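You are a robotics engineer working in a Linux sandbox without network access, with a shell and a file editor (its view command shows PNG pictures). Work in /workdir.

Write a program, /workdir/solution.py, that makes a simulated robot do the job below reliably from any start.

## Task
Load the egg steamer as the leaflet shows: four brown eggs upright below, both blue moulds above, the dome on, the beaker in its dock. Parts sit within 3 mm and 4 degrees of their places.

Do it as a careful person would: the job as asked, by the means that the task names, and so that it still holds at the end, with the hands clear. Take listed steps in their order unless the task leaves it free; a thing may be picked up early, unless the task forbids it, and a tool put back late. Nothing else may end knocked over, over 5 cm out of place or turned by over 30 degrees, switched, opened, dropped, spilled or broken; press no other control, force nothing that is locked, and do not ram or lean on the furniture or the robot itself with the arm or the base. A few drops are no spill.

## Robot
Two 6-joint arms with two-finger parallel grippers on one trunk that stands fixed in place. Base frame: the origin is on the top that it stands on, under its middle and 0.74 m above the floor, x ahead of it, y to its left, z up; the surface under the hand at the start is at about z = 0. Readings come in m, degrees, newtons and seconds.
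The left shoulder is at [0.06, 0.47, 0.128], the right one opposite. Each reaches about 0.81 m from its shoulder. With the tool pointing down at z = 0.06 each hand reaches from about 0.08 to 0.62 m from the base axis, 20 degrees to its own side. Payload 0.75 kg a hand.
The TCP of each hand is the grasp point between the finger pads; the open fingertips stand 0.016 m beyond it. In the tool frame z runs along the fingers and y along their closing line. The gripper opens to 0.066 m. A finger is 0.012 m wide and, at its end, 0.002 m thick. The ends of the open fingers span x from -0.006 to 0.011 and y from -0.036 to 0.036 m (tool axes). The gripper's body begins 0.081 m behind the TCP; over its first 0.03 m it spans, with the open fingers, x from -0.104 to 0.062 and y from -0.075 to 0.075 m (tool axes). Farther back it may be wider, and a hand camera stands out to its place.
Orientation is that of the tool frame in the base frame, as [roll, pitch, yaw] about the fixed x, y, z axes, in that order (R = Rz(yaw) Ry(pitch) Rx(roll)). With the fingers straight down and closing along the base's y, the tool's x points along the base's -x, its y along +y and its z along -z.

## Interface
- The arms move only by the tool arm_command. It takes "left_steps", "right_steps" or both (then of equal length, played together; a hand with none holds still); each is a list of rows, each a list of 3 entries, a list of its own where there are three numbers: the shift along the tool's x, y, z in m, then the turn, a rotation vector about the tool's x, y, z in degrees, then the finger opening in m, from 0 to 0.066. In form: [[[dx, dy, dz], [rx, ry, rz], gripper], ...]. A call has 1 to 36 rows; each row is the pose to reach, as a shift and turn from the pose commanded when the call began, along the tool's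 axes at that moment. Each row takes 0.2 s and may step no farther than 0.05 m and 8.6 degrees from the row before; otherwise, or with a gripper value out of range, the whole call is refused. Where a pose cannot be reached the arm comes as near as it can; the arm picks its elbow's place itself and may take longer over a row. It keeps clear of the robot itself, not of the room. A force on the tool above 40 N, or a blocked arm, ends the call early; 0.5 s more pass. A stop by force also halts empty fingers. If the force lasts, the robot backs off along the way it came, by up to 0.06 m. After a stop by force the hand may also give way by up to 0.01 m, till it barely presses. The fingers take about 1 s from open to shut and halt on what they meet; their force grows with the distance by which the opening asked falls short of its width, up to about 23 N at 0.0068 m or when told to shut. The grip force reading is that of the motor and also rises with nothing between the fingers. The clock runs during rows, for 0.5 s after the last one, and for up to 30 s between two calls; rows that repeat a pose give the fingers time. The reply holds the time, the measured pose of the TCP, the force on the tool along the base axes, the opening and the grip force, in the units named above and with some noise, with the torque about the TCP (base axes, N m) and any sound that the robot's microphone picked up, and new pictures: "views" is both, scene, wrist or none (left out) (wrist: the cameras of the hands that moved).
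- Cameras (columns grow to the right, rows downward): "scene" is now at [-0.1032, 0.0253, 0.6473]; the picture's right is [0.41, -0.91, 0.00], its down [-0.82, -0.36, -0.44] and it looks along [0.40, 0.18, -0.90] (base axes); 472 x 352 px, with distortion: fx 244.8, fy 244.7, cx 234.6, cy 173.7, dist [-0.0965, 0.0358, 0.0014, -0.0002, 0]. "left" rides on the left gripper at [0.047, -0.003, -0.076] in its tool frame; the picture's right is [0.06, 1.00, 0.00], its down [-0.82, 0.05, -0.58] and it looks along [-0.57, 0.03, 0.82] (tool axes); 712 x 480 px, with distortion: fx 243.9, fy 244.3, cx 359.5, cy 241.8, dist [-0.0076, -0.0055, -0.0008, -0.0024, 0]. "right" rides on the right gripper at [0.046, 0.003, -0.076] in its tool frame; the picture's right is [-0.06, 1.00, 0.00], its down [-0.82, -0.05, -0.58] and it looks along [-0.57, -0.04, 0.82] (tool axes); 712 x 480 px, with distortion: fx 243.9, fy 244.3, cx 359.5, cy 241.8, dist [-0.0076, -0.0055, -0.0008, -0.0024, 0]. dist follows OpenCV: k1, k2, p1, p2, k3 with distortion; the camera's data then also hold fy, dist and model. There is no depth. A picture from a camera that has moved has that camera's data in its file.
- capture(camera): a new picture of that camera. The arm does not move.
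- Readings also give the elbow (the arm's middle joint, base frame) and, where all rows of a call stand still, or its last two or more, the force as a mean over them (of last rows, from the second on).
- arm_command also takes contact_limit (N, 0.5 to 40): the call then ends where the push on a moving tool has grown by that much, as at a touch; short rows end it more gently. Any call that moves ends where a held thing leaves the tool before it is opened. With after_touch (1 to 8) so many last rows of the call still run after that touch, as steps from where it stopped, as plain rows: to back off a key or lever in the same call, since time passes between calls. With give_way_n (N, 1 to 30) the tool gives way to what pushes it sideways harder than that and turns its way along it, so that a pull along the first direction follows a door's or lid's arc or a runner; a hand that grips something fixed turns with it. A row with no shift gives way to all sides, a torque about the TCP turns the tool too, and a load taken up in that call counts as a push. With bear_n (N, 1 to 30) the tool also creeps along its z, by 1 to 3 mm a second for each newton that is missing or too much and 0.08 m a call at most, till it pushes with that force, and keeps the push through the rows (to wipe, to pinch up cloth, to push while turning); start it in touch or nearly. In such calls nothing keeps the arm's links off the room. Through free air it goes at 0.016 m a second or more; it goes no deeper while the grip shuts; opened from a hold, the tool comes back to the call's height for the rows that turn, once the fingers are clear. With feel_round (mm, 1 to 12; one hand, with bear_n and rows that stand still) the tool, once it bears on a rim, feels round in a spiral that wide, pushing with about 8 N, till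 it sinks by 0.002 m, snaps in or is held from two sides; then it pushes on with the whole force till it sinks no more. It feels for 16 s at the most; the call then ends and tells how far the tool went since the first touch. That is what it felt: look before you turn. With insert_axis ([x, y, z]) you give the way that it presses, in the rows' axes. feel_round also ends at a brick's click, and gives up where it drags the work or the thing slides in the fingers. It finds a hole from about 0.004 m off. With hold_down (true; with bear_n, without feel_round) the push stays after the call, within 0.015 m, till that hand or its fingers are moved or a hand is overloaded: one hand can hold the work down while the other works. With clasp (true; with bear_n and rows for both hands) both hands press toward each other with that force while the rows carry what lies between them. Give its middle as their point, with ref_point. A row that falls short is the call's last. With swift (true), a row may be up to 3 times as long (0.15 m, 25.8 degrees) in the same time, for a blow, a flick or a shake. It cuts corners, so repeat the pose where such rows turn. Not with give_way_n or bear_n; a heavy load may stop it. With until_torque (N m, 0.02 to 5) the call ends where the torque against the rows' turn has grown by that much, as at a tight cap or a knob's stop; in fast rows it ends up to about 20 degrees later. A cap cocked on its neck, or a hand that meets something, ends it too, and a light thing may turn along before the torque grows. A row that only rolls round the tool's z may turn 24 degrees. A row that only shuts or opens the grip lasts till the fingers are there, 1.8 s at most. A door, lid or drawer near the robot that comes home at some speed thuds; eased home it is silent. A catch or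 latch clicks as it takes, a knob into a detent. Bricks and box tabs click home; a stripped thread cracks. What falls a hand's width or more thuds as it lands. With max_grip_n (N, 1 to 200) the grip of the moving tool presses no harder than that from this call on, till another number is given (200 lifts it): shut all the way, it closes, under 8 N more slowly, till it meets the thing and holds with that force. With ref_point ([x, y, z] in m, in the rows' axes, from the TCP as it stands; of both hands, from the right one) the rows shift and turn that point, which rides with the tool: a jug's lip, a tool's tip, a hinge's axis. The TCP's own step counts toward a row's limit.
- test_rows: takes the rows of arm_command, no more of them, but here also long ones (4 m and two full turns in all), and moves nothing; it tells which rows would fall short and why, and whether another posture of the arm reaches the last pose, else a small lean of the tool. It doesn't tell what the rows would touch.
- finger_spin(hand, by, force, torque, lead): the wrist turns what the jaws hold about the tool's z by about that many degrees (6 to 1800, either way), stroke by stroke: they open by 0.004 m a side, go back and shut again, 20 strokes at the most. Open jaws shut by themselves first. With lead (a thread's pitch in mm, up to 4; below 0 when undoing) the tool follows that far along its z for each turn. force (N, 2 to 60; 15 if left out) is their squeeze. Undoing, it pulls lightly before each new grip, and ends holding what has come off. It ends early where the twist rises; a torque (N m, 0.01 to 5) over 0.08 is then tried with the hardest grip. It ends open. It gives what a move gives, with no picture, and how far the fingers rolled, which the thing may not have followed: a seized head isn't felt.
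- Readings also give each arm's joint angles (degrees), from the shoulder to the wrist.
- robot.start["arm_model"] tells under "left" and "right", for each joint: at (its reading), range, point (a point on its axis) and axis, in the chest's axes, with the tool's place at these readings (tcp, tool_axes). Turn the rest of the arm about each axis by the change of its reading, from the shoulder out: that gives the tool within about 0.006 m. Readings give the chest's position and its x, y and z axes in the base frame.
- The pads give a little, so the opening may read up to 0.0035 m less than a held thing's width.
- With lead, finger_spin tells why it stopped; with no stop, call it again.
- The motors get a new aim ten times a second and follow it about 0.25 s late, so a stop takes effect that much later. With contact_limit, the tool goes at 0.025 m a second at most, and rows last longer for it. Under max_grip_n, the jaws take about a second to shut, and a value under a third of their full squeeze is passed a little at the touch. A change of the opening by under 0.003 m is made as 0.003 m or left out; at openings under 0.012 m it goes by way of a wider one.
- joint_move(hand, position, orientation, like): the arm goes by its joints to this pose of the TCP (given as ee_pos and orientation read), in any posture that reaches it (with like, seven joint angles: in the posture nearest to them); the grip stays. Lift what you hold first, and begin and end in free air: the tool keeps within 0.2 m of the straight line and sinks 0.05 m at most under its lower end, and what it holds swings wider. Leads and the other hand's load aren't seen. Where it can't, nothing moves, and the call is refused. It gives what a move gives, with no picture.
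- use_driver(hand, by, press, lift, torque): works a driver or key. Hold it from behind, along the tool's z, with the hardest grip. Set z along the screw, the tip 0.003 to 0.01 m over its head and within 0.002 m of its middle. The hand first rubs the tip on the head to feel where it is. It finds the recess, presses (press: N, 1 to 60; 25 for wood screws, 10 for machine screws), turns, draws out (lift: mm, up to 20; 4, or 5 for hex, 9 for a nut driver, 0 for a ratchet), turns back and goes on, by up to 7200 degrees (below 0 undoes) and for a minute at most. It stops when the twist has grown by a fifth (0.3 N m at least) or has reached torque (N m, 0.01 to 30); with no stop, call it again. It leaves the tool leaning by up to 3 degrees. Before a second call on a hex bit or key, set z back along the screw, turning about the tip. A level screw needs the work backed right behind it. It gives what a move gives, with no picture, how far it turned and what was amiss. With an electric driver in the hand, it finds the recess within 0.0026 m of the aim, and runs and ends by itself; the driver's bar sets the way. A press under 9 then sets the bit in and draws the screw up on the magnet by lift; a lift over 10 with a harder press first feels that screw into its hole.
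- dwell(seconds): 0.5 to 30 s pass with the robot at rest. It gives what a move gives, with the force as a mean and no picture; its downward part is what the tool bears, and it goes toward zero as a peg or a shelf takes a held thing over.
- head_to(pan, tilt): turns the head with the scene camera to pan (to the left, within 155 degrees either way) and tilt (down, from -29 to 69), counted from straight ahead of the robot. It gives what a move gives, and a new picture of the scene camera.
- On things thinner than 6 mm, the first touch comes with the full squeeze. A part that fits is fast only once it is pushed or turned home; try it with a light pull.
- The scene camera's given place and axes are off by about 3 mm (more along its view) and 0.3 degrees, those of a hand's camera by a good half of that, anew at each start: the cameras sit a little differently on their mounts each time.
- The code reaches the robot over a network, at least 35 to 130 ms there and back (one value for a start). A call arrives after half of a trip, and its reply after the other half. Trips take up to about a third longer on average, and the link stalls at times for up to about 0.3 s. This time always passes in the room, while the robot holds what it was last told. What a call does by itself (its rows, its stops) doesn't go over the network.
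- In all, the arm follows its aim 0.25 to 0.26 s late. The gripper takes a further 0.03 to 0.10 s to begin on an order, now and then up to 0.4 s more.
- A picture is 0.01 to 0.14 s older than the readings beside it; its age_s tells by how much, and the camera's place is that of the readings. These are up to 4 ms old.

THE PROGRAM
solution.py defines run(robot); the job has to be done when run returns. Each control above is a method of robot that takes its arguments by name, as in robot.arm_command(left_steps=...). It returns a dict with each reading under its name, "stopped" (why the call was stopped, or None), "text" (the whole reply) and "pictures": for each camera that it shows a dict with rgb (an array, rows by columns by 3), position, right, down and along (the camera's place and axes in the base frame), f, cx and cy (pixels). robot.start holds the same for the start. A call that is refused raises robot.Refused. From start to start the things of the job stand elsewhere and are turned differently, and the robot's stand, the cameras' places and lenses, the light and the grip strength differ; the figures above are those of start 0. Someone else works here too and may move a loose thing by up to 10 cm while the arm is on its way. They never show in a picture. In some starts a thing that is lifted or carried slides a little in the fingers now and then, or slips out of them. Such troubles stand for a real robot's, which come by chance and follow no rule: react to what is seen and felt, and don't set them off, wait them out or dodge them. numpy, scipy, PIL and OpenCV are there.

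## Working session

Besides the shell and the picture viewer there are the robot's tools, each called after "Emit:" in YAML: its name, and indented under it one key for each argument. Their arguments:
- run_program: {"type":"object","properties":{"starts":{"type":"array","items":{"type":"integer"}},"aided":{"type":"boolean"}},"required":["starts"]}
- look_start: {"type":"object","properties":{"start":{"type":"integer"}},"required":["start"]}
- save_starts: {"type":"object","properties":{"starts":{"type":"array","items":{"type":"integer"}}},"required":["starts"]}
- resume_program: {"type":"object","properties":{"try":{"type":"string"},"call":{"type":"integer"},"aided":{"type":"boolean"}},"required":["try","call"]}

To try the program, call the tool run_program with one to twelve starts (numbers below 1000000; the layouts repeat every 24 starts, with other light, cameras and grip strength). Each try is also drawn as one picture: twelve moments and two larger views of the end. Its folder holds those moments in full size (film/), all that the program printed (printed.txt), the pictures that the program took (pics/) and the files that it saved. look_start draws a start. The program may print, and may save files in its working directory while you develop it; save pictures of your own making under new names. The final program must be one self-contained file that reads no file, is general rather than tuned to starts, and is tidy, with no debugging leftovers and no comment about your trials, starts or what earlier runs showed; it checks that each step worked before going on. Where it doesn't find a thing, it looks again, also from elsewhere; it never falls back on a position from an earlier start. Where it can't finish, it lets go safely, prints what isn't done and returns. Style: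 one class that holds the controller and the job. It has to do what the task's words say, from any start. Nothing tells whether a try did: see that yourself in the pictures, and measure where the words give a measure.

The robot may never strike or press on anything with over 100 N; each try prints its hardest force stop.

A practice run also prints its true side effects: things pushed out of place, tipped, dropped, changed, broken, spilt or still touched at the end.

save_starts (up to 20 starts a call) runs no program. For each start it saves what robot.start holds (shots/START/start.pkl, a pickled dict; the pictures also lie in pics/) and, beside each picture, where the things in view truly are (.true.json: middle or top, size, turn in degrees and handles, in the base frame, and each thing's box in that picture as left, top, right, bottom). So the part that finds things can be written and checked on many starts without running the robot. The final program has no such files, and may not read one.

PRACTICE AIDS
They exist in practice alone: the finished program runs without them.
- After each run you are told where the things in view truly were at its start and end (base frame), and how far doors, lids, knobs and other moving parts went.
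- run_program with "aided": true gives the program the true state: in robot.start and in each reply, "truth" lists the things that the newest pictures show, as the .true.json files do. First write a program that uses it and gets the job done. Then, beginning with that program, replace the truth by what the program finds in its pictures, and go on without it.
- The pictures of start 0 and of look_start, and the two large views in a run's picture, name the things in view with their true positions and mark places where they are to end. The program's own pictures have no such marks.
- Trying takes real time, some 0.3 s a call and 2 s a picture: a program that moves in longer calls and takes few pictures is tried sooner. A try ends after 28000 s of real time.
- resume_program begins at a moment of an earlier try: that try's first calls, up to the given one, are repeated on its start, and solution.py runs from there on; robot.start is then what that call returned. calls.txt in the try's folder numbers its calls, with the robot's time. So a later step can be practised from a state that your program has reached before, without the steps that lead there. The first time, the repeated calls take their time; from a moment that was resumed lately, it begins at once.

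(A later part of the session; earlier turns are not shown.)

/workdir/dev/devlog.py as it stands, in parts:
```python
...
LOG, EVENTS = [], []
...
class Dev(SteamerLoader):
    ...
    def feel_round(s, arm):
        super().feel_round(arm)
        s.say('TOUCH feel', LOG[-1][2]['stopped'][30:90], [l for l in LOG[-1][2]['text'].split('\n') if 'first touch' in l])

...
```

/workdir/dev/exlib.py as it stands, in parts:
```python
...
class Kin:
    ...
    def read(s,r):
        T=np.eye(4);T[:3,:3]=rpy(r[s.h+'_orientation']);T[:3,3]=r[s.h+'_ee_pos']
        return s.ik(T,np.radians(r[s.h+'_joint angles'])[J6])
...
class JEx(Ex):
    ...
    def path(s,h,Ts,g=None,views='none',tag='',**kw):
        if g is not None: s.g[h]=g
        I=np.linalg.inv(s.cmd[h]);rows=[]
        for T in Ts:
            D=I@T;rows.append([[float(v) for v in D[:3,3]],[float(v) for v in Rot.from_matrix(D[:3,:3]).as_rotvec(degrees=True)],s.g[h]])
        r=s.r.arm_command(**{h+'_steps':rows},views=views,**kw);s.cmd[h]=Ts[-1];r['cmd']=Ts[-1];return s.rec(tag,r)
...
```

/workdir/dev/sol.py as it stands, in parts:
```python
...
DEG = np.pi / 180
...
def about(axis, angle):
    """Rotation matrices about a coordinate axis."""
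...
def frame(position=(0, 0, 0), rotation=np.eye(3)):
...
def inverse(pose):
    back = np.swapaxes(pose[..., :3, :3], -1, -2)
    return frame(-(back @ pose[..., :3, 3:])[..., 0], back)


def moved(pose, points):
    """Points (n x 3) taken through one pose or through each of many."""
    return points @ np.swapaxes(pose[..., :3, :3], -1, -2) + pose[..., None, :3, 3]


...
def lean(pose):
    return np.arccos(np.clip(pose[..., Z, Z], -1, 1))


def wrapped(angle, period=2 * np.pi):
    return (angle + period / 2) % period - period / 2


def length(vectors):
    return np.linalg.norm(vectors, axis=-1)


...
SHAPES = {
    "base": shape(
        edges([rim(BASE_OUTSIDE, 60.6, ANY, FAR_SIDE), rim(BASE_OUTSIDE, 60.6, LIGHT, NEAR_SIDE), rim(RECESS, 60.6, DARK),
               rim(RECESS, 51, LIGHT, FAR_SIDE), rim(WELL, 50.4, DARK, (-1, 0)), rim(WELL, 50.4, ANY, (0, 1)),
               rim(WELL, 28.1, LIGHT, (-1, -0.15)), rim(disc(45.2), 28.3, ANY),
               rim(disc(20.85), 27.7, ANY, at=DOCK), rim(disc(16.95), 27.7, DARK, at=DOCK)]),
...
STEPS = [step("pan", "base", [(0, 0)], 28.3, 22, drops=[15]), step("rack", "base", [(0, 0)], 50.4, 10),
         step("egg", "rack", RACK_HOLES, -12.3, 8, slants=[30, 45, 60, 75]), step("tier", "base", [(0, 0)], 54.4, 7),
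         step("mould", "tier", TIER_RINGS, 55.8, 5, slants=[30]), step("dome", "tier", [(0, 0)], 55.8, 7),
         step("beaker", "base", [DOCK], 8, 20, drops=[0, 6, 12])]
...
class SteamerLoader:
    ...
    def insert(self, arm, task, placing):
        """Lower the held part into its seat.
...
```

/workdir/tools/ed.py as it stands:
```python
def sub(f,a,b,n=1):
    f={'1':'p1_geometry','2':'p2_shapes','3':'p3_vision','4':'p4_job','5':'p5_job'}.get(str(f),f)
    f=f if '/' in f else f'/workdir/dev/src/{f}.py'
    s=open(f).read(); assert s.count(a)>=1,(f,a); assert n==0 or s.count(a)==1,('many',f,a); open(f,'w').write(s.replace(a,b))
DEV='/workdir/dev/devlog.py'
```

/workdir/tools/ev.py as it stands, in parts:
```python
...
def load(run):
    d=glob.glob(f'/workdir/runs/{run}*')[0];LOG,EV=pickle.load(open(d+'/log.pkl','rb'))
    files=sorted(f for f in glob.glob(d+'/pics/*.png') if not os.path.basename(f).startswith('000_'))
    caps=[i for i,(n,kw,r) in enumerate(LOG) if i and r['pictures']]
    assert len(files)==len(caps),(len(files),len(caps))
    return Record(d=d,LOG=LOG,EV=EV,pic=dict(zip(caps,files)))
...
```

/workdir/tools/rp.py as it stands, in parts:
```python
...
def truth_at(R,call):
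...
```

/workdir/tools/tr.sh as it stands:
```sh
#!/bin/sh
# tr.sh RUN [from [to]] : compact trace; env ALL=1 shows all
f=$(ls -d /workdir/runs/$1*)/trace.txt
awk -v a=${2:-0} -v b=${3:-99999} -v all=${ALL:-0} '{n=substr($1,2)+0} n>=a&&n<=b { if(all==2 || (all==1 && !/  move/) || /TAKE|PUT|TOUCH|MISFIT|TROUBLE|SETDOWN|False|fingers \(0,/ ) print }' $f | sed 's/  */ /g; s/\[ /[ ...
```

```bash
cd /workdir; python3 - <<'E'
import sys; sys.path.insert(0,'tools')
from ed import *
sub(DEV,"LOG[-1][2]['stopped'][30:90]","(LOG[-1][2]['stopped'] or '')[30:90]")
E
cat > tools/fin.py <<'E'
"""fin.py RUNPREFIX : true end state of aided runs against the seats (mm sideways / deg tilt)"""
from rp import *
import glob,os
def check(run):
    R=load(run);T=truth_at(R,len(R.LOG)-1);b=T['base'][0]
    B=frame(np.r_[b['centre'][:2],0],about(Z,b['yaw']*DEG))@frame((-.023,0,0));out=[]
    for task in STEPS:
        for t in T.get(task.kind,[]):
            c=moved(inverse(B),np.array([t['centre']]))[0]*1e3
            d=length(task.seats[:,:2,3]*1e3-c[:2]).min();z=c[2]-dict(pan=38,rack=75,egg=66.5,tier=99,mould=125,dome=144,beaker=38)[task.kind]
            yaw=abs(wrapped((t['yaw']-b['yaw'])*DEG,np.pi))/DEG if SHAPES[task.kind].period else 0
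            bad=d>3 or t['tilt']>3 or abs(z)>2 or yaw>3
            out.append(f"{task.kind[0]}{d:.1f}/{t['tilt']}"+(f"/z{z:.0f}/y{yaw:.0f}!!" if bad else ''))
    return run+' '+' '.join(out)
if __name__=='__main__':
    for p in sys.argv[1:]:
        for d in sorted(glob.glob(f'/workdir/runs/{p}*')): print(check(os.path.basename(d)))
E
python3 tools/fin.py 026 021 025_start18; python3 - <<'E'
import sys; sys.path.insert(0,'/workdir/tools')
from ev import *
R=load('026_start5'); print([t for t in R.LOG[200][2]['truth']][:2] or R.LOG[1][2]['truth'][:2])
E
```

```text
026_start10 p0.4/0 r1.7/0 e1.2/1 e2.1/0 e1.9/1 e1.6/1 t1.1/0 m1.1/0 m1.9/0 d1.8/0 b0.5/0
026_start17 p1.2/0 r0.4/0 e0.7/1 e0.8/0 e1.0/2 e0.3/1 t2.0/0 m1.4/0 m2.1/0 d2.4/0 b0.6/0
026_start19 p1.8/0 r1.4/0 e1.0/0 e0.8/2 e0.7/1 e1.1/0 t1.7/0 m0.9/0 m0.9/0 d1.7/0 b0.7/0
026_start20 p0.8/0 r1.4/0 e1.3/0 e0.9/5/z-0/y0!! e0.7/0 e0.8/2 t1.2/0 m1.8/0 m2.7/0 d2.0/0 b1.5/0
026_start21 p0.7/0 r1.5/0 e1.2/1 e1.4/2 e1.7/1 e0.8/0 t0.7/0 m0.9/0 m1.1/0 d0.7/0 b1.4/0
026_start22 p1.8/0 r0.9/0 e1.5/3 e2.1/1 e1.0/1 e1.5/2 t1.8/0 m1.6/0 m1.2/0 d1.8/0 b0.8/0
026_start23 p0.7/0 r0.3/0 e0.6/0 e1.3/2 e1.0/2 e0.8/1 t0.7/0 m0.6/0 m0.5/0 d0.7/0 b1.2/0
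026_start5 p0.8/0 r0.2/0 e0.4/4/z0/y0!! e1.0/0 e1.0/1 e0.1/0 t1.2/0 m1.9/0 m1.1/0 d2.2/0 b218.2/0/z-8/y0!!
026_start7 p1.5/0 r0.1/0 e0.6/1 e0.2/1 e0.4/1 e1.1/0 t1.1/0 m1.2/0 m1.3/0 d0.1/0 b0.3/0
026_start8 p2.1/0 r0.8/0 e0.8/3 e1.1/3 e1.2/0 e0.7/0 t2.1/0 m2.6/0 m2.1/0 d2.7/0 b0.9/0
021_start10 p0.6/0 r1.1/0 e1.3/2 e1.2/1 e221.5/0/z-36/y0!! e1.5/0 t241.0/0/z-54/y2!! m251.9/0/z-110/y0!! m354.1/0/z-110/y0!! d361.3/0/z-110/y41!! b300.1/0/z-8/y0!!
021_start11 p1.2/0 r1.4/0 e1.1/1 e1.0/3 e1.7/0 e1.8/0 t0.6/0 m1.0/0 m0.9/0 d1.1/0 b0.7/0
021_start12 p1.1/0 r0.1/0 e0.4/1 e1.6/15/z0/y0!! e0.6/2 e0.2/4/z0/y0!! t1.0/0 m0.9/0 m1.5/0 d1.0/0 b0.3/0
021_start3 p0.4/0 r1.6/0 e1.1/0 e0.9/0 e1.6/3 e1.3/0 t0.6/0 m1.4/0 m2.1/0 d1.1/0 b0.7/0
021_start4 p1.1/0 r1.1/0 e1.8/0 e1.1/1 e1.0/0 e0.9/1 t1.4/0 m1.0/0 m1.8/0 d0.4/0 b0.7/0
021_start6 p2.0/0 r2.2/0 e1.0/1 e2.2/0 e1.4/1 e2.2/0 t1.4/0 m2.2/0 m1.0/0 d2.8/0 b0.6/0
021_start7 p1.1/0 r1.1/0 e0.7/3 e0.6/3 e0.5/3 e0.7/1 t259.5/0/z-54/y3!! m134.5/0/z-110/y0!! m160.9/0/z-110/y0!! d338.0/0/z-110/y84!! b213.4/0/z-8/y0!!
021_start9 p1.9/0 r0.4/0 e0.8/1 e0.7/3 e0.9/2 e1.1/0 t1.7/0 m2.3/0 m2.2/0 d2.3/0 b0.6/0
025_start18 p1.4/0 r1.0/0 e1.4/1 e1.1/3 e0.9/1 e1.2/2 t1.4/0 m1.1/0 m0.8/0 d2.2/0 b0.3/0
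[{'name': 'egg steamer base', 'centre': [0.349, 0.238, 0.031], 'size': [0.204, 0.146, 0.061], 'yaw': -88.0, 'tilt': 0, 'foot_top_z': [0.0, 0.061]}, {'name': 'egg rack', 'centre': [0.348, 0.262, 0.075], 'size': [0.142, 0.13, 0.05], 'yaw': -88.0, 'tilt': 0, 'foot_top_z': [0.05, 0.1]}]
```

```bash
cd /workdir; cat > /tmp/s11.py <<'E'
import sys; sys.path.insert(0,'/workdir/tools')
from rp import *
import glob,os
for d in sorted(glob.glob('runs/02[16]_*')+glob.glob('runs/024_*')):
    run=os.path.basename(d);R=load(run);T=truth_at(R,len(R.LOG)-1)
    for e in T['egg']:
        if e['centre'][2]>.06 and e['tilt']>=4:
            h=[];
            for i,(n,kw,r) in enumerate(R.LOG):
                for t in r.get('truth') or []:
                    if 'brown' in t['name'] and length(np.array(t['centre'])-e['centre'])<.006:
                        if not h or h[-1][2]!=t['tilt']: h.append([i,i,t['tilt']])
                        else: h[-1][1]=i
            print(run,e['centre'],h)
E
python3 /tmp/s11.py
cat > /tmp/s12.py <<'E'
import sys; sys.path.insert(0,'/workdir/tools')
from rp import *
import glob,os
rows=[]
for d in sorted(glob.glob('runs/02[16]_*')):
    run=os.path.basename(d);R=load(run);T=truth_at(R,len(R.LOG)-1);b=T['base'][0]
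    B=frame(np.r_[b['centre'][:2],0],about(Z,b['yaw']*DEG))@frame((-.023,0,0));c=lambda k:np.mean([t['centre'] for t in T[k]],0)[:2]*1e3
    if T['dome'][0]['centre'][2]<.1: continue
    o=B[:2,3]*1e3;rows.append(np.r_[c('pan')-o,c('rack')-o,c('tier')-o,c('mould')-c('tier'),c('dome')-c('tier')]);print(run[-7:],np.round(rows[-1],1))
print(np.mean(rows,0).round(1),np.std(rows,0).round(1))
E
python3 /tmp/s12.py
```

```text
021_start12 [0.357, 0.118, 0.067] [[181, 234, 1], [235, 235, 3], [236, 363, 16], [364, 385, 15], [386, 388, 16], [389, 392, 15]]
021_start12 [0.351, 0.184, 0.067] [[119, 120, 0], [121, 133, 8], [141, 141, 2], [142, 234, 3], [235, 235, 2], [236, 318, 3], [319, 392, 4]]
026_start20 [0.381, 0.236, 0.066] [[74, 145, 2], [146, 267, 5]]
026_start5 [0.319, 0.226, 0.067] [[102, 237, 3], [238, 242, 4]]
start11 [ 0.6  1.1 -1.4  0.1  0.6  0.1 -0.5  0.   0.  -1. ]
start12 [ 0.   1.1  0.   0.1 -1.   0.1  0.   0.5  0.   0. ]
_start3 [ 0.4  0.1 -1.6  0.1 -0.6  0.1 -1.  -0.5  0.  -1. ]
_start4 [ 0.4 -1.   0.4 -1.   1.4  0.   0.   0.  -1.   0. ]
_start6 [ 0. -2.  2. -1.  1. -1.  0.  0.  1. -1.]
_start9 [ 0.4 -1.9  0.4  0.1  1.4 -0.9  0.  -0.5  0.  -1. ]
start10 [-0.4  0.1 -1.4 -0.9  0.6 -0.9  0.  -0.5  1.   0. ]
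start17 [-0.6  1.1  0.4  0.1  0.4 -1.9  0.5  0.5  1.   0. ]
start19 [ 1.4  1.1  1.4  0.1  1.4 -0.9 -0.5  1.   0.   0. ]
start20 [ 0.8  0.2  0.8  1.2  0.8 -0.8  1.  -0.5  1.   0. ]
start21 [ 0.6  0.4 -0.4  1.4  0.6  0.4 -1.   0.5 -1.  -1. ]
start22 [-0.2 -1.8  0.8  0.2  1.8  0.2 -0.5  0.   0.   0. ]
start23 [ 0.  -0.7  0.   0.3  0.  -0.7  0.5  0.5  0.   0. ]
_start5 [ 0.8  0.  -0.2  0.  -1.2  0.   0.  -0.5 -1.   0. ]
_start7 [-1.   1.1 -0.   0.1 -0.   1.1 -1.  -0.5  0.  -1. ]
_start8 [ 0.8 -2.   0.8  0.   0.8 -2.   0.5  0.   1.   0. ]
[ 0.3 -0.2  0.1  0.   0.5 -0.5 -0.1  0.   0.1 -0.4] [0.6 1.2 1.  0.6 0.8 0.8 0.6 0.5 0.7 0.5]
```

```bash
cd /workdir; C=190 ALL=2 tools/tr.sh 021_start12 222 238 | grep -v "see l base\|see l rack"; echo;  C=190 ALL=2 tools/tr.sh 026_start20 138 149 | grep -v "see l base\|see l rack"; echo; C=190 ALL=2 tools/tr.sh 026_start21 91 105 | grep -v "see l base\|see l rack"
```

```text
[222 t321] move l [377.1 145.6 135.8] miss [1.5 -0.7 5.4] [-0.5 -0.4 0.6] F [0.1, 1.9, 7.5]
[222 t321] TOUCH 7.8
[223 t321] see l tier* True n168 m0.78 s0 [0.3 0.6 0.1 0.5 -0.1 -0.2] | true [380. 148. 106.] tilt 0 est-true [-0.7 -4.8 -1.7]
[223 t321] MISFIT tier* [2.9 5.4 0.5 0.3] [-3.3 0. 5.4 0.1 0.5] | true [380. 148. 106.] tilt 0 est-true [-0.7 -4.8 -1.7]
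[224 t322] move l [378.3 146.7 154.9] miss [-1.2 0. 1.5] [-0.1 0.1 -0.1] F [0.3, -0.8, -4.6]
[225 t322] see l tier* True n168 m0.78 s0 [0. -0.3 0.1 -0.2 0. -0.1] | true [379. 150. 121.] tilt 0 est-true [-1.2 -4.6 -1.4]
[226 t324] move l [379.5 145.5 145.9] miss [0.9 0.2 0.7] [-0.2 0.1 0.1] F [0.0, 0.0, 1.6]
[227 t325] move l [379.5 145.5 141.1] miss [-0.1 -0. 0.7] [0.2 -0. 0.2] F [1.3, -0.5, 2.9]
[228 t326] move l [379.5 145.5 136.3] miss [1. -0.8 4.8] [-0.5 -0.4 0.4] F [-0.9, 1.2, 7.4]
[228 t326] TOUCH 7.7
[229 t326] see l tier* True n168 m0.79 s0 [0.2 0.5 0.1 0.4 -0.1 -0.3] | true [382. 147. 106.] tilt 0 est-true [-0.7 -3.9 -1.8]
[229 t326] MISFIT tier* [3.8 5.4 0.4 0.1] [-3.5 -1.9 5.4 0.1 0.4] | true [382. 147. 106.] tilt 0 est-true [-0.7 -3.9 -1.8]
[230 t328] move l [378.3 146.7 154.8] miss [-0.4 -0.4 -0.3] [-0. 0.1 0.2] F [1.2, -0.5, -5.3]
[231 t328] see l tier* True n165 m0.78 s0 [-0.2 -0.4 0. -0.3 0.2 -0.3] | true [379. 149. 119.] tilt 0 est-true [-0.2 -3.9 -1.5]
[232 t329] move l [377.1 147.9 145.8] miss [-0.6 0.2 -0.6] [0. -0.1 -0.] F [0.3, -0.2, 1.7]
[233 t330] move l [377.1 147.9 139.7] miss [0.2 -0.5 1.7] [-0.2 -0.1 0.2] F [0.4, 0.7, 3.7]
[234 t331] move l [377.1 147.9 135.9] miss [1. -0.7 5.] [-0.6 -0.4 0.4] F [-0.6, 0.3, 8.5]
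[234 t331] TOUCH 7.6
[235 t331] see l tier* True n170 m0.76 s0 [0.3 0.6 0.1 0.4 -0.2 -0.3] | true [379. 147. 108.] tilt 1 est-true [-1.9 -3.5 -3.2]
[235 t331] MISFIT tier* [3.2 5.9 0.7 0.] [-2.9 2.3 5.9 0.2 0.7] | true [379. 147. 108.] tilt 1 est-true [-1.9 -3.5 -3.2]
[236 t333] move l [378.3 146.7 154.8] miss [-1.3 0. 0.9] [-0. 0.1 -0.2] F [0.3, -0.4, -4.9]
[237 t333] see l tier* True n166 m0.76 s50 n166 m0.77 s3 [-0.5 -1.1 1.7 -0.5 -0.4 -4.7] | true [379. 149. 122.] tilt 1 est-true [-0.6 -4.1 -1.3]
[237 t333] TROUBLE the tier doesn't go in
[238 t335] move l [377. 146.1 200.9] miss [0.8 0.3 -1.3] [0. -0.1 -0.1] F [0.9, -0.4, -5.1]

[138 t221] move l [319.5 227. 113.3] miss [-0. 1.7 -0.2] [0. 0. 0.2] F [0.7, -0.7, 2.7]
[140 t222] move l [319.4 227. 98.3] miss [-0.2 1.8 -0.2] [0.2 0.1 0.4] F [0.1, -0.4, 2.5]
[141 t222] see l egg* True n24 m0.80 s1 [-0.6 0.6 1.5 -0.1 0.3 -0.] | true [321. 230. 90.] tilt 0 est-true [-1.9 -1.3 -1.2]
[142 t224] move l [319.6 227. 86.] miss [0.2 0.4 -1.8] [0.3 -0.1 -0.1] F [0.1, -0.2, 3.0]
[143 t225] move l [319.6 227. 78.7] miss [0.6 -0.1 -1.] [0.3 -0.1 -0.] F [1.3, -0.6, 1.8]
[144 t226] move l [319.6 227. 75.] miss [0.3 -0.1 -0.1] [0.1 -0.1 -0.] F [0.5, -1.1, 2.8]
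[144 t226] TOUCH -0.1
[145 t226] see l egg* True n24 m0.90 s2 [0.7 -1.1 1.8 -3.3 -2.3 0.1] | true [321. 228. 67.] tilt 0 est-true [-1. -1.7 -1.2]
[145 t226] MISFIT egg* [1. 0. 0.2 0.] [0.8 -0.7 -0.1 0. -0.2] | true [321. 228. 67.] tilt 0 est-true [-1. -1.7 -1.2]
[146 t228] fingers (0.04933333333333334,) gap 0.0495 0.1
[147 t229] move l [319.4 225.9 119.2] miss [0.1 -0.5 -0.9] [0. -0. -0.1] F [0.0, 0.4, -3.7]
[148 t231] move l [319.5 225.5 148.4] miss [0. 0.1 -0.3] [-0. 0. 0.] F [0.3, -0.2, -2.8]
[149 t231] see l egg True n40 m0.96 s1 [1. 2.3 -0.3 1.4 1. 0.2] | true [321. 229. 67.] tilt 0 est-true [-1.7 -1.6 -1.6]

[92 t162] move l [362.3 126. 96.3] miss [-1.9 0.1 -5.7] [0.7 0.4 -0.1] F [1.9, -2.7, 0.5]
[93 t162] see l egg* True n23 m0.93 s1 [-0.5 1.3 1.4 0.9 0.5 0.1] | true [365. 125. 85.] tilt 1 est-true [-4.1 0.3 -1.7]
[94 t163] move l [362.4 125.8 84.] miss [-0.7 -1.3 1.6] [-0.1 -0.1 -0.] F [2.4, -3.2, 0.5]
[95 t164] move l [362.4 125.8 84.] miss [-0.7 0.5 -2.] [0.1 0.1 -0.1] F [-2.0, 1.8, -0.3]
[96 t165] move l [362.4 125.8 84.] miss [-0.1 -0.3 -0.6] [-0.1 -0.1 -0.1] F [3.4, -2.5, -1.4]
[97 t167] move l [362.4 125.8 77.9] miss [-0.1 0.4 0.5] [-0. -0.2 -0.1] F [1.2, 0.2, 1.6]
[98 t168] move l [362.4 125.8 73.] miss [-0.7 0.4 0.5] [0.1 -0. -0.2] F [0.5, 0.3, 2.8]
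[98 t168] TOUCH 0.5
[99 t168] see l egg* True n23 m0.79 s0 [-0.3 0.8 1.1 0.5 0. -0.1] | true [367. 125. 68.] tilt 1 est-true [-4.9 0.5 -1.1]
[99 t168] MISFIT egg* [1. 0.7 0.1 0.] [-0.9 0.5 0.7 0.1 -0.1] | true [367. 125. 68.] tilt 1 est-true [-4.9 0.5 -1.1]
[100 t170] fingers (0.04933333333333334,) gap 0.049 0.0
[101 t171] move l [359.1 124.1 118.4] miss [-0.1 -0.4 0.5] [-0. -0. -0.] F [1.9, -1.7, -2.8]
[102 t173] move l [358.8 73.8 118.8] miss [-0.1 0. 1.4] [-0.2 -0.2 -0.1] F [-4.9, 6.5, -1.3]
[103 t173] see l egg True n40 m0.97 s6 [7.3 3.2 -0.4 5.8 -9.3 0.] | true [367. 124. 67.] tilt 12 est-true [-5.5 0.8 -0.7]
[104 t178] move l [359.6 128.3 140.6] miss [0.8 0.2 -0.5] [0.1 -0.1 0.] F [5.7, -6.5, 1.8]
[105 t178] see l egg True n40 m0.93 s1 [0.4 0.6 -1.2 2.1 -2.5 0.] | true [367. 124. 67.] tilt 12 est-true [-5.5 0.8 -0.3]
[105 t178] MISFIT egg [1.2 0.5 9.7 0.] [3.9 0.2 0.9 -1.6 -9.6] | true [367. 124. 67.] tilt 12 est-true [-5.5 0.8 -0.3]
[105 t178] TROUBLE the egg doesn't sit well
```

```bash
cd /workdir; cat > /tmp/s13.py <<'E'
import sys; sys.path.insert(0,'/workdir/tools')
from rp import *
import glob,os
rows=[]
for d in sorted(glob.glob('runs/02[1456]_*')):
    run=os.path.basename(d);R=load(run)
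    mv=[e for e in R.EV if e['ev']=='move'];ft=[e for e in R.EV if e['ev']=='fit']
    for c,(n,kw,r) in enumerate(R.LOG[:-8]):
        st=kw.get('left_steps')
        if st and len(st)==3 and abs(st[0][2]-.04933)<1e-4 and not any(st[0][0]) or st and len(st)==3 and abs(st[0][2]-.04933)<1e-4 and length(np.array(st[0][0]))<1e-6:
            T=[e for e in mv if e['call']<c][-1]['got'];p=T[:3,3]+.009*T[:3,2]
            if p[2]<.05: continue
            def eggs(i): return sorted([t for t in R.LOG[i][2].get('truth') or [] if 'brown' in t['name'] and t['centre'][2]>.06],key=lambda t:length(t['centre']-p))
            E=[eggs(i) for i in (c-1,c,c+1,c+3)]
            if not all(E) or E[0][0]['tilt']>15: continue
            later=[e for e in ft if e['call']>c+5]
            P=min([o for e in later[:3] for k,o in e['others']+[(e['kind'],e['place'])] if k=='egg'],key=lambda o:length(o[:3,3]+(0,0,.028)-p))
            ax=T[:3,:3].T@np.r_[P[:2,2],0]/DEG
            rack=[t for t in R.LOG[c-1][2]['truth'] if 'rack' in t['name']]
            nb=[(t['tilt'],u['tilt']) for t in E[0][1:] for u in E[2][1:] if length(np.array(t['centre'])-u['centre'])<.005 and abs(t['tilt']-u['tilt'])>1]
            mvd=T[:3,:3].T@(np.array(E[2][0]['centre'])-E[0][0]['centre'])*1e3
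            dr=T[:3,:3].T@(np.array(R.LOG[c][2]['left_ee_pos'])-R.LOG[c-1][2]['left_ee_pos'])*1e3
            rows.append((max(e[0]['tilt'] for e in E[1:]),run[1:3]+run[9:],c,[e[0]['tilt'] for e in E],round(E[0][0]['centre'][2]*1e3),round(180-lean(T)/DEG),np.round(ax[:2]),np.round(mvd[:2]),np.round(dr,1),nb))
rows.sort(key=lambda r:-r[0]);print(len(rows),np.bincount([r[0] for r in rows]))
for r in rows[:26]+[r for r in rows[26:] if r[-1]]: print(*r[1:])
for z in (66,67,68,69): x=[abs(r[3][-1]-r[3][0]) for r in rows if r[4]==z];print(z,len(x),np.round(np.mean(x),1) if x else '')
print('held tilt',np.bincount([r[3][0] for r in rows]))
E
python3 /tmp/s13.py
```

```text
Traceback (most recent call last):
  File "/tmp/s13.py", line 22, in <module>
    dr=T[:3,:3].T@(np.array(R.LOG[c][2]['left_ee_pos'])-R.LOG[c-1][2]['left_ee_pos'])*1e3
                                                        ~~~~~~~~~~~~~^^^^^^^^^^^^^^^
KeyError: 'left_ee_pos'
```

```bash
cd /workdir; sed -i "s/-R.LOG\[c-1\]\[2\]\['left_ee_pos'\])/-[r for _,_,r in R.LOG[:c] if 'left_ee_pos' in r][-1]['left_ee_pos'])/" /tmp/s13.py; python3 /tmp/s13.py
```

```text
112 [29 39 21 15  1  3  0  0  1  1  1  0  1]
2621 100 [1, 2, 12, 12] 68 1 [-5. -8.] [-1. -1.] [ 0.2 -3.3  0. ] []
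2621 169 [1, 2, 10, 10] 68 25 [ 1. -9.] [1. 0.] [-0.8 -2.4  0.2] []
2416 92 [8, 9, 9, 9] 67 51 [ 3. -9.] [ 1. -0.] [ 0.1 -0.1  0.2] []
2112 121 [0, 8, 8, 8] 69 0 [-2. -5.] [-1. -0.] [0.2 0.5 0.7] []
213 107 [1, 5, 5, 5] 69 1 [4. 1.] [2. 1.] [-0.2 -0.6  0.1] []
2518 202 [4, 5, 3, 3] 67 1 [2. 2.] [-0.  0.] [-0.3 -2.5  0.2] []
267 83 [1, 5, 5, 5] 68 1 [-1.  4.] [-1.  1.] [0.1 1.3 1.8] []
267 155 [3, 3, 4, 4] 67 0 [ 4. -1.] [-1. -0.] [-0.1 -2.5 -0.1] []
2111 143 [1, 2, 3, 3] 67 24 [3. 1.] [ 2. -2.] [-0.2  1.7 -0. ] []
2111 166 [1, 3, 3, 3] 67 1 [1. 1.] [ 2. -1.] [0.2 1.5 1.6] []
2112 75 [2, 3, 3, 3] 67 0 [2. 2.] [ 1. -1.] [0.4 2.3 0.6] []
2112 144 [3, 3, 3, 3] 67 1 [-1. -1.] [0. 0.] [ 0.9 -0.1  1.4] []
213 83 [1, 3, 3, 3] 68 0 [-2.  0.] [0. 0.] [ 0.4 -0.2  1.6] []
213 204 [2, 3, 3, 3] 68 1 [-4. -1.] [-1.  0.] [0.  0.2 1.6] []
217 104 [1, 1, 3, 3] 69 1 [ 1. -2.] [1. 1.] [-0.3 -2.6  0.5] []
217 150 [3, 3, 3, 3] 75 3 [1. 5.] [-3.  1.] [0.6 0.3 2.2] []
219 101 [3, 3, 3, 3] 66 0 [1. 1.] [0. 0.] [ 0.5 -0.   0.1] []
2415 110 [2, 3, 3, 3] 67 24 [0. 0.] [ 0. -0.] [ 0.  -0.6  0.2] []
2416 210 [1, 2, 3, 3] 68 25 [ 1. -3.] [1. 2.] [ 0.2 -1.7  0.3] []
2518 225 [1, 1, 3, 3] 68 1 [-1. -1.] [-1.  1.] [ 0.3 -3.8 -0.3] []
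265 105 [3, 3, 3, 3] 67 50 [-1.  1.] [0. 0.] [-0.1 -0.  -0. ] []
268 91 [3, 3, 3, 3] 66 0 [0. 3.] [0. 0.] [ 0.2 -0.2  0.4] []
268 114 [3, 3, 3, 3] 66 1 [-3. -1.] [0. 0.] [-0.3 -0.9  1.3] []
2110 115 [1, 2, 2, 2] 67 0 [0. 2.] [1. 1.] [-0.4  0.1  0.4] []
2110 161 [2, 2, 1, 1] 66 1 [-1.  0.] [1. 2.] [-0.3 -1.8  0.1] []
213 229 [1, 2, 1, 1] 68 0 [ 1. -1.] [ 1. -1.] [0.  3.3 0.5] []
2620 146 [0, 0, 0, 0] 67 0 [-0.  0.] [1. 1.] [-0.2 -1.1  0.5] [(2, 5)]
66 13 0.2
67 79 0.4
68 15 2.3
69 4 3.8
held tilt [44 48 11  7  1  0  0  0  1]
```

```bash
cd /workdir; cat >> /tmp/s13.py <<'E'
E
python3 - <<'E'
s=open('/tmp/s13.py').read()
s=s.replace("            rows.append(","""            pr=[r for _,_,r in R.LOG[:c] if 'left_ee_pos' in r][-1]
            RK=[o for e in later[:3] for k,o in e['others']+[(e['kind'],e['place'])] if k=='rack'][0]
            post=moved(inverse(T),moved(RK,np.array([[0,0,.045]])))[0]*1e3
            nb=[np.round(post),np.round(T[:3,:3].T@pr['left_force']),np.round(T[:3,:3].T@R.LOG[c][2]['left_force']),np.round(np.array(R.LOG[c][2]['left_joint angles'])-pr['left_joint angles'],1)[[0,1,3,4,5,6]],R.LOG[c][2]['left_finger_force']]
            rows.append(""")
s=s[:s.index("rows.sort")]+"""
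rows.sort(key=lambda r:-abs(r[8][1]))
for r in rows[:14]+rows[60:68]: print(*r[1:4],r[8],*r[9])
"""
open('/tmp/s14.py','w').write(s)
E
python3 /tmp/s14.py | sed 's/  */ /g'
```

```text
2518 225 [1, 1, 3, 3] [ 0.3 -3.8 -0.3] [ 30. -34. -27.] [-1. -1. -7.] [-3. -4. -9.] [ 0.5 -0.1 0.1 0.1 -0.5 -0.1] 0.1
2111 118 [0, 0, 1, 1] [ 0.5 -3.4 -0.2] [ -3. 45. -20.] [ 0. -1. -8.] [ 2. -2. -7.] [ 0.6 0. 0. 0. 0. -0.3] 0.1
213 229 [1, 2, 1, 1] [0. 3.3 0.5] [ -3. -45. -19.] [ 0. 0. -2.] [ 1. 0. -2.] [-0.4 0. 0.1 -0.1 -0.1 0.1] 0.1
2621 100 [1, 2, 12, 12] [ 0.2 -3.3 0. ] [ -4. 45. -22.] [-0. 1. -3.] [ 2. -0. -2.] [ 0.4 0.1 0. 0.2 0. -0.3] 0.0
2413 228 [0, 0, 0, 0] [-0.1 3. 0. ] [ -3. -45. -19.] [-2. 1. -9.] [ 1. 1. -0.] [-0.4 0. -0.1 0.1 0. 0. ] 0.2
2610 95 [0, 1, 0, 0] [-0.2 -3. 0.9] [ -3. 45. -19.] [ 2. -1. -4.] [-2. -1. -5.] [ 0.6 0. 0.1 -0.2 -0.4 0.1] 0.1
219 194 [1, 1, 2, 2] [ 0.7 -2.9 -0.2] [ -4. 44. -20.] [ 0. 1. -5.] [ 0. -1. 1.] [ 0.5 0. 0. 0. 0. -0.1] 0.0
217 104 [1, 1, 3, 3] [-0.3 -2.6 0.5] [ -4. 45. -20.] [-1. -0. -3.] [-1. -2. -4.] [ 0.4 0. 0. 0.2 -0.2 -0.2] 0.0
2518 202 [4, 5, 3, 3] [-0.3 -2.5 0.2] [ -3. 44. -19.] [-1. -0. -2.] [-1. -1. -4.] [ 0.4 0. 0.1 0.2 -0.2 -0.3] 0.1
267 155 [3, 3, 4, 4] [-0.1 -2.5 -0.1] [ -4. 46. -20.] [ 0. 0. -3.] [-1. -1. -4.] [ 0.3 0. 0. 0.2 -0.1 -0.6] 0.2
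2621 169 [1, 2, 10, 10] [-0.8 -2.4 0.2] [ -2. 44. -21.] [-2. 1. -3.] [-2. -0. -3.] [ 0.3 0. 0. 0. -0.1 -0.2] 0.2
2112 75 [2, 3, 3, 3] [0.4 2.3 0.6] [ -2. -46. -23.] [-2. -0. -3.] [-1. 1. -2.] [-0.2 0.1 0. -0.2 0.1 0.4] 0.1
257 167 [1, 1, 2, 2] [ 0. -2.3 0. ] [ -3. 45. -20.] [-1. -0. -5.] [-2. -1. -1.] [ 0.4 0. 0. -0.1 -0.1 -0.1] 0.0
219 148 [0, 0, 0, 0] [ 0.1 2.1 -0.4] [ 2. -45. -21.] [-1. -1. -8.] [ 0. -0. 0.] [-0.3 0. 0. -0.1 0. -0.4] 0.1
2620 100 [1, 2, 2, 2] [-0.1 0.3 0.5] [ -1. -46. -18.] [ 1. -0. -10.] [-0. -1. -2.] [-0.2 0.1 0.1 0.2 -0.1 -0.4] 0.0
2622 74 [0, 1, 1, 1] [0.6 0.3 1.7] [ 46. 3. -20.] [-3. 0. -1.] [-5. 0. -1.] [ 0. 0. 0.3 -0.1 -0.5 0. ] 0.0
2623 145 [1, 2, 2, 2] [0.6 0.3 0.3] [-33. -38. -4.] [-1. 1. -1.] [-2. 0. -1.] [ 0. 0. 0.1 -0.1 -0.1 0. ] 0.1
268 160 [0, 0, 0, 0] [0.1 0.3 0.9] [ 30. -34. -19.] [-1. 0. -3.] [-0. -2. -2.] [ 0. 0.1 0.2 -0.2 -0.3 0.6] 0.0
213 83 [1, 3, 3, 3] [ 0.4 -0.2 1.6] [-45. -9. -17.] [ 0. 1. -2.] [ 1. 0. -2.] [-0.1 0.2 0. 0.1 0. -0.1] 0.0
213 130 [1, 1, 1, 1] [ 0.3 0.2 -0.7] [ 45. 8. -20.] [ 5. 1. -4.] [6. 1. 1.] [ 0. 0. -0.2 0. 0.2 0. ] 0.0
213 204 [2, 3, 3, 3] [0. 0.2 1.6] [ 29. -35. -17.] [ 0. 1. -2.] [-1. 1. -2.] [ 0. 0.1 0.3 0. -0.3 0. ] 0.0
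214 94 [1, 1, 1, 1] [0.2 0.2 0.4] [ 45. 2. -20.] [-1. 0. -2.] [-1. 0. -2.] [ 0. 0. 0.1 -0.1 0. 0.1] 0.1
```

```bash
cd /workdir; ls; ls runs | tail -15; wc -l dev/src/*; cat dev/build.sh
```

```text
dev
pics
runs
shots
solution.py
start0
tools
v
024_start16
025_start10
025_start17
025_start18
025_start7
026_start10
026_start17
026_start19
026_start20
026_start21
026_start22
026_start23
026_start5
026_start7
026_start8
  195 dev/src/p1_geometry.py
  254 dev/src/p2_shapes.py
  270 dev/src/p3_vision.py
  683 dev/src/p4_job.py
  402 dev/src/p5_job.py
 1804 total
#!/bin/sh
# dev/sol.py = clean program; solution.py = with dev logging unless "final"
cd /workdir; cat dev/src/p*.py > dev/sol.py
if [ "$1" = final ]; then cp dev/sol.py solution.py; else cat dev/sol.py dev/devlog.py > solution.py; fi
```

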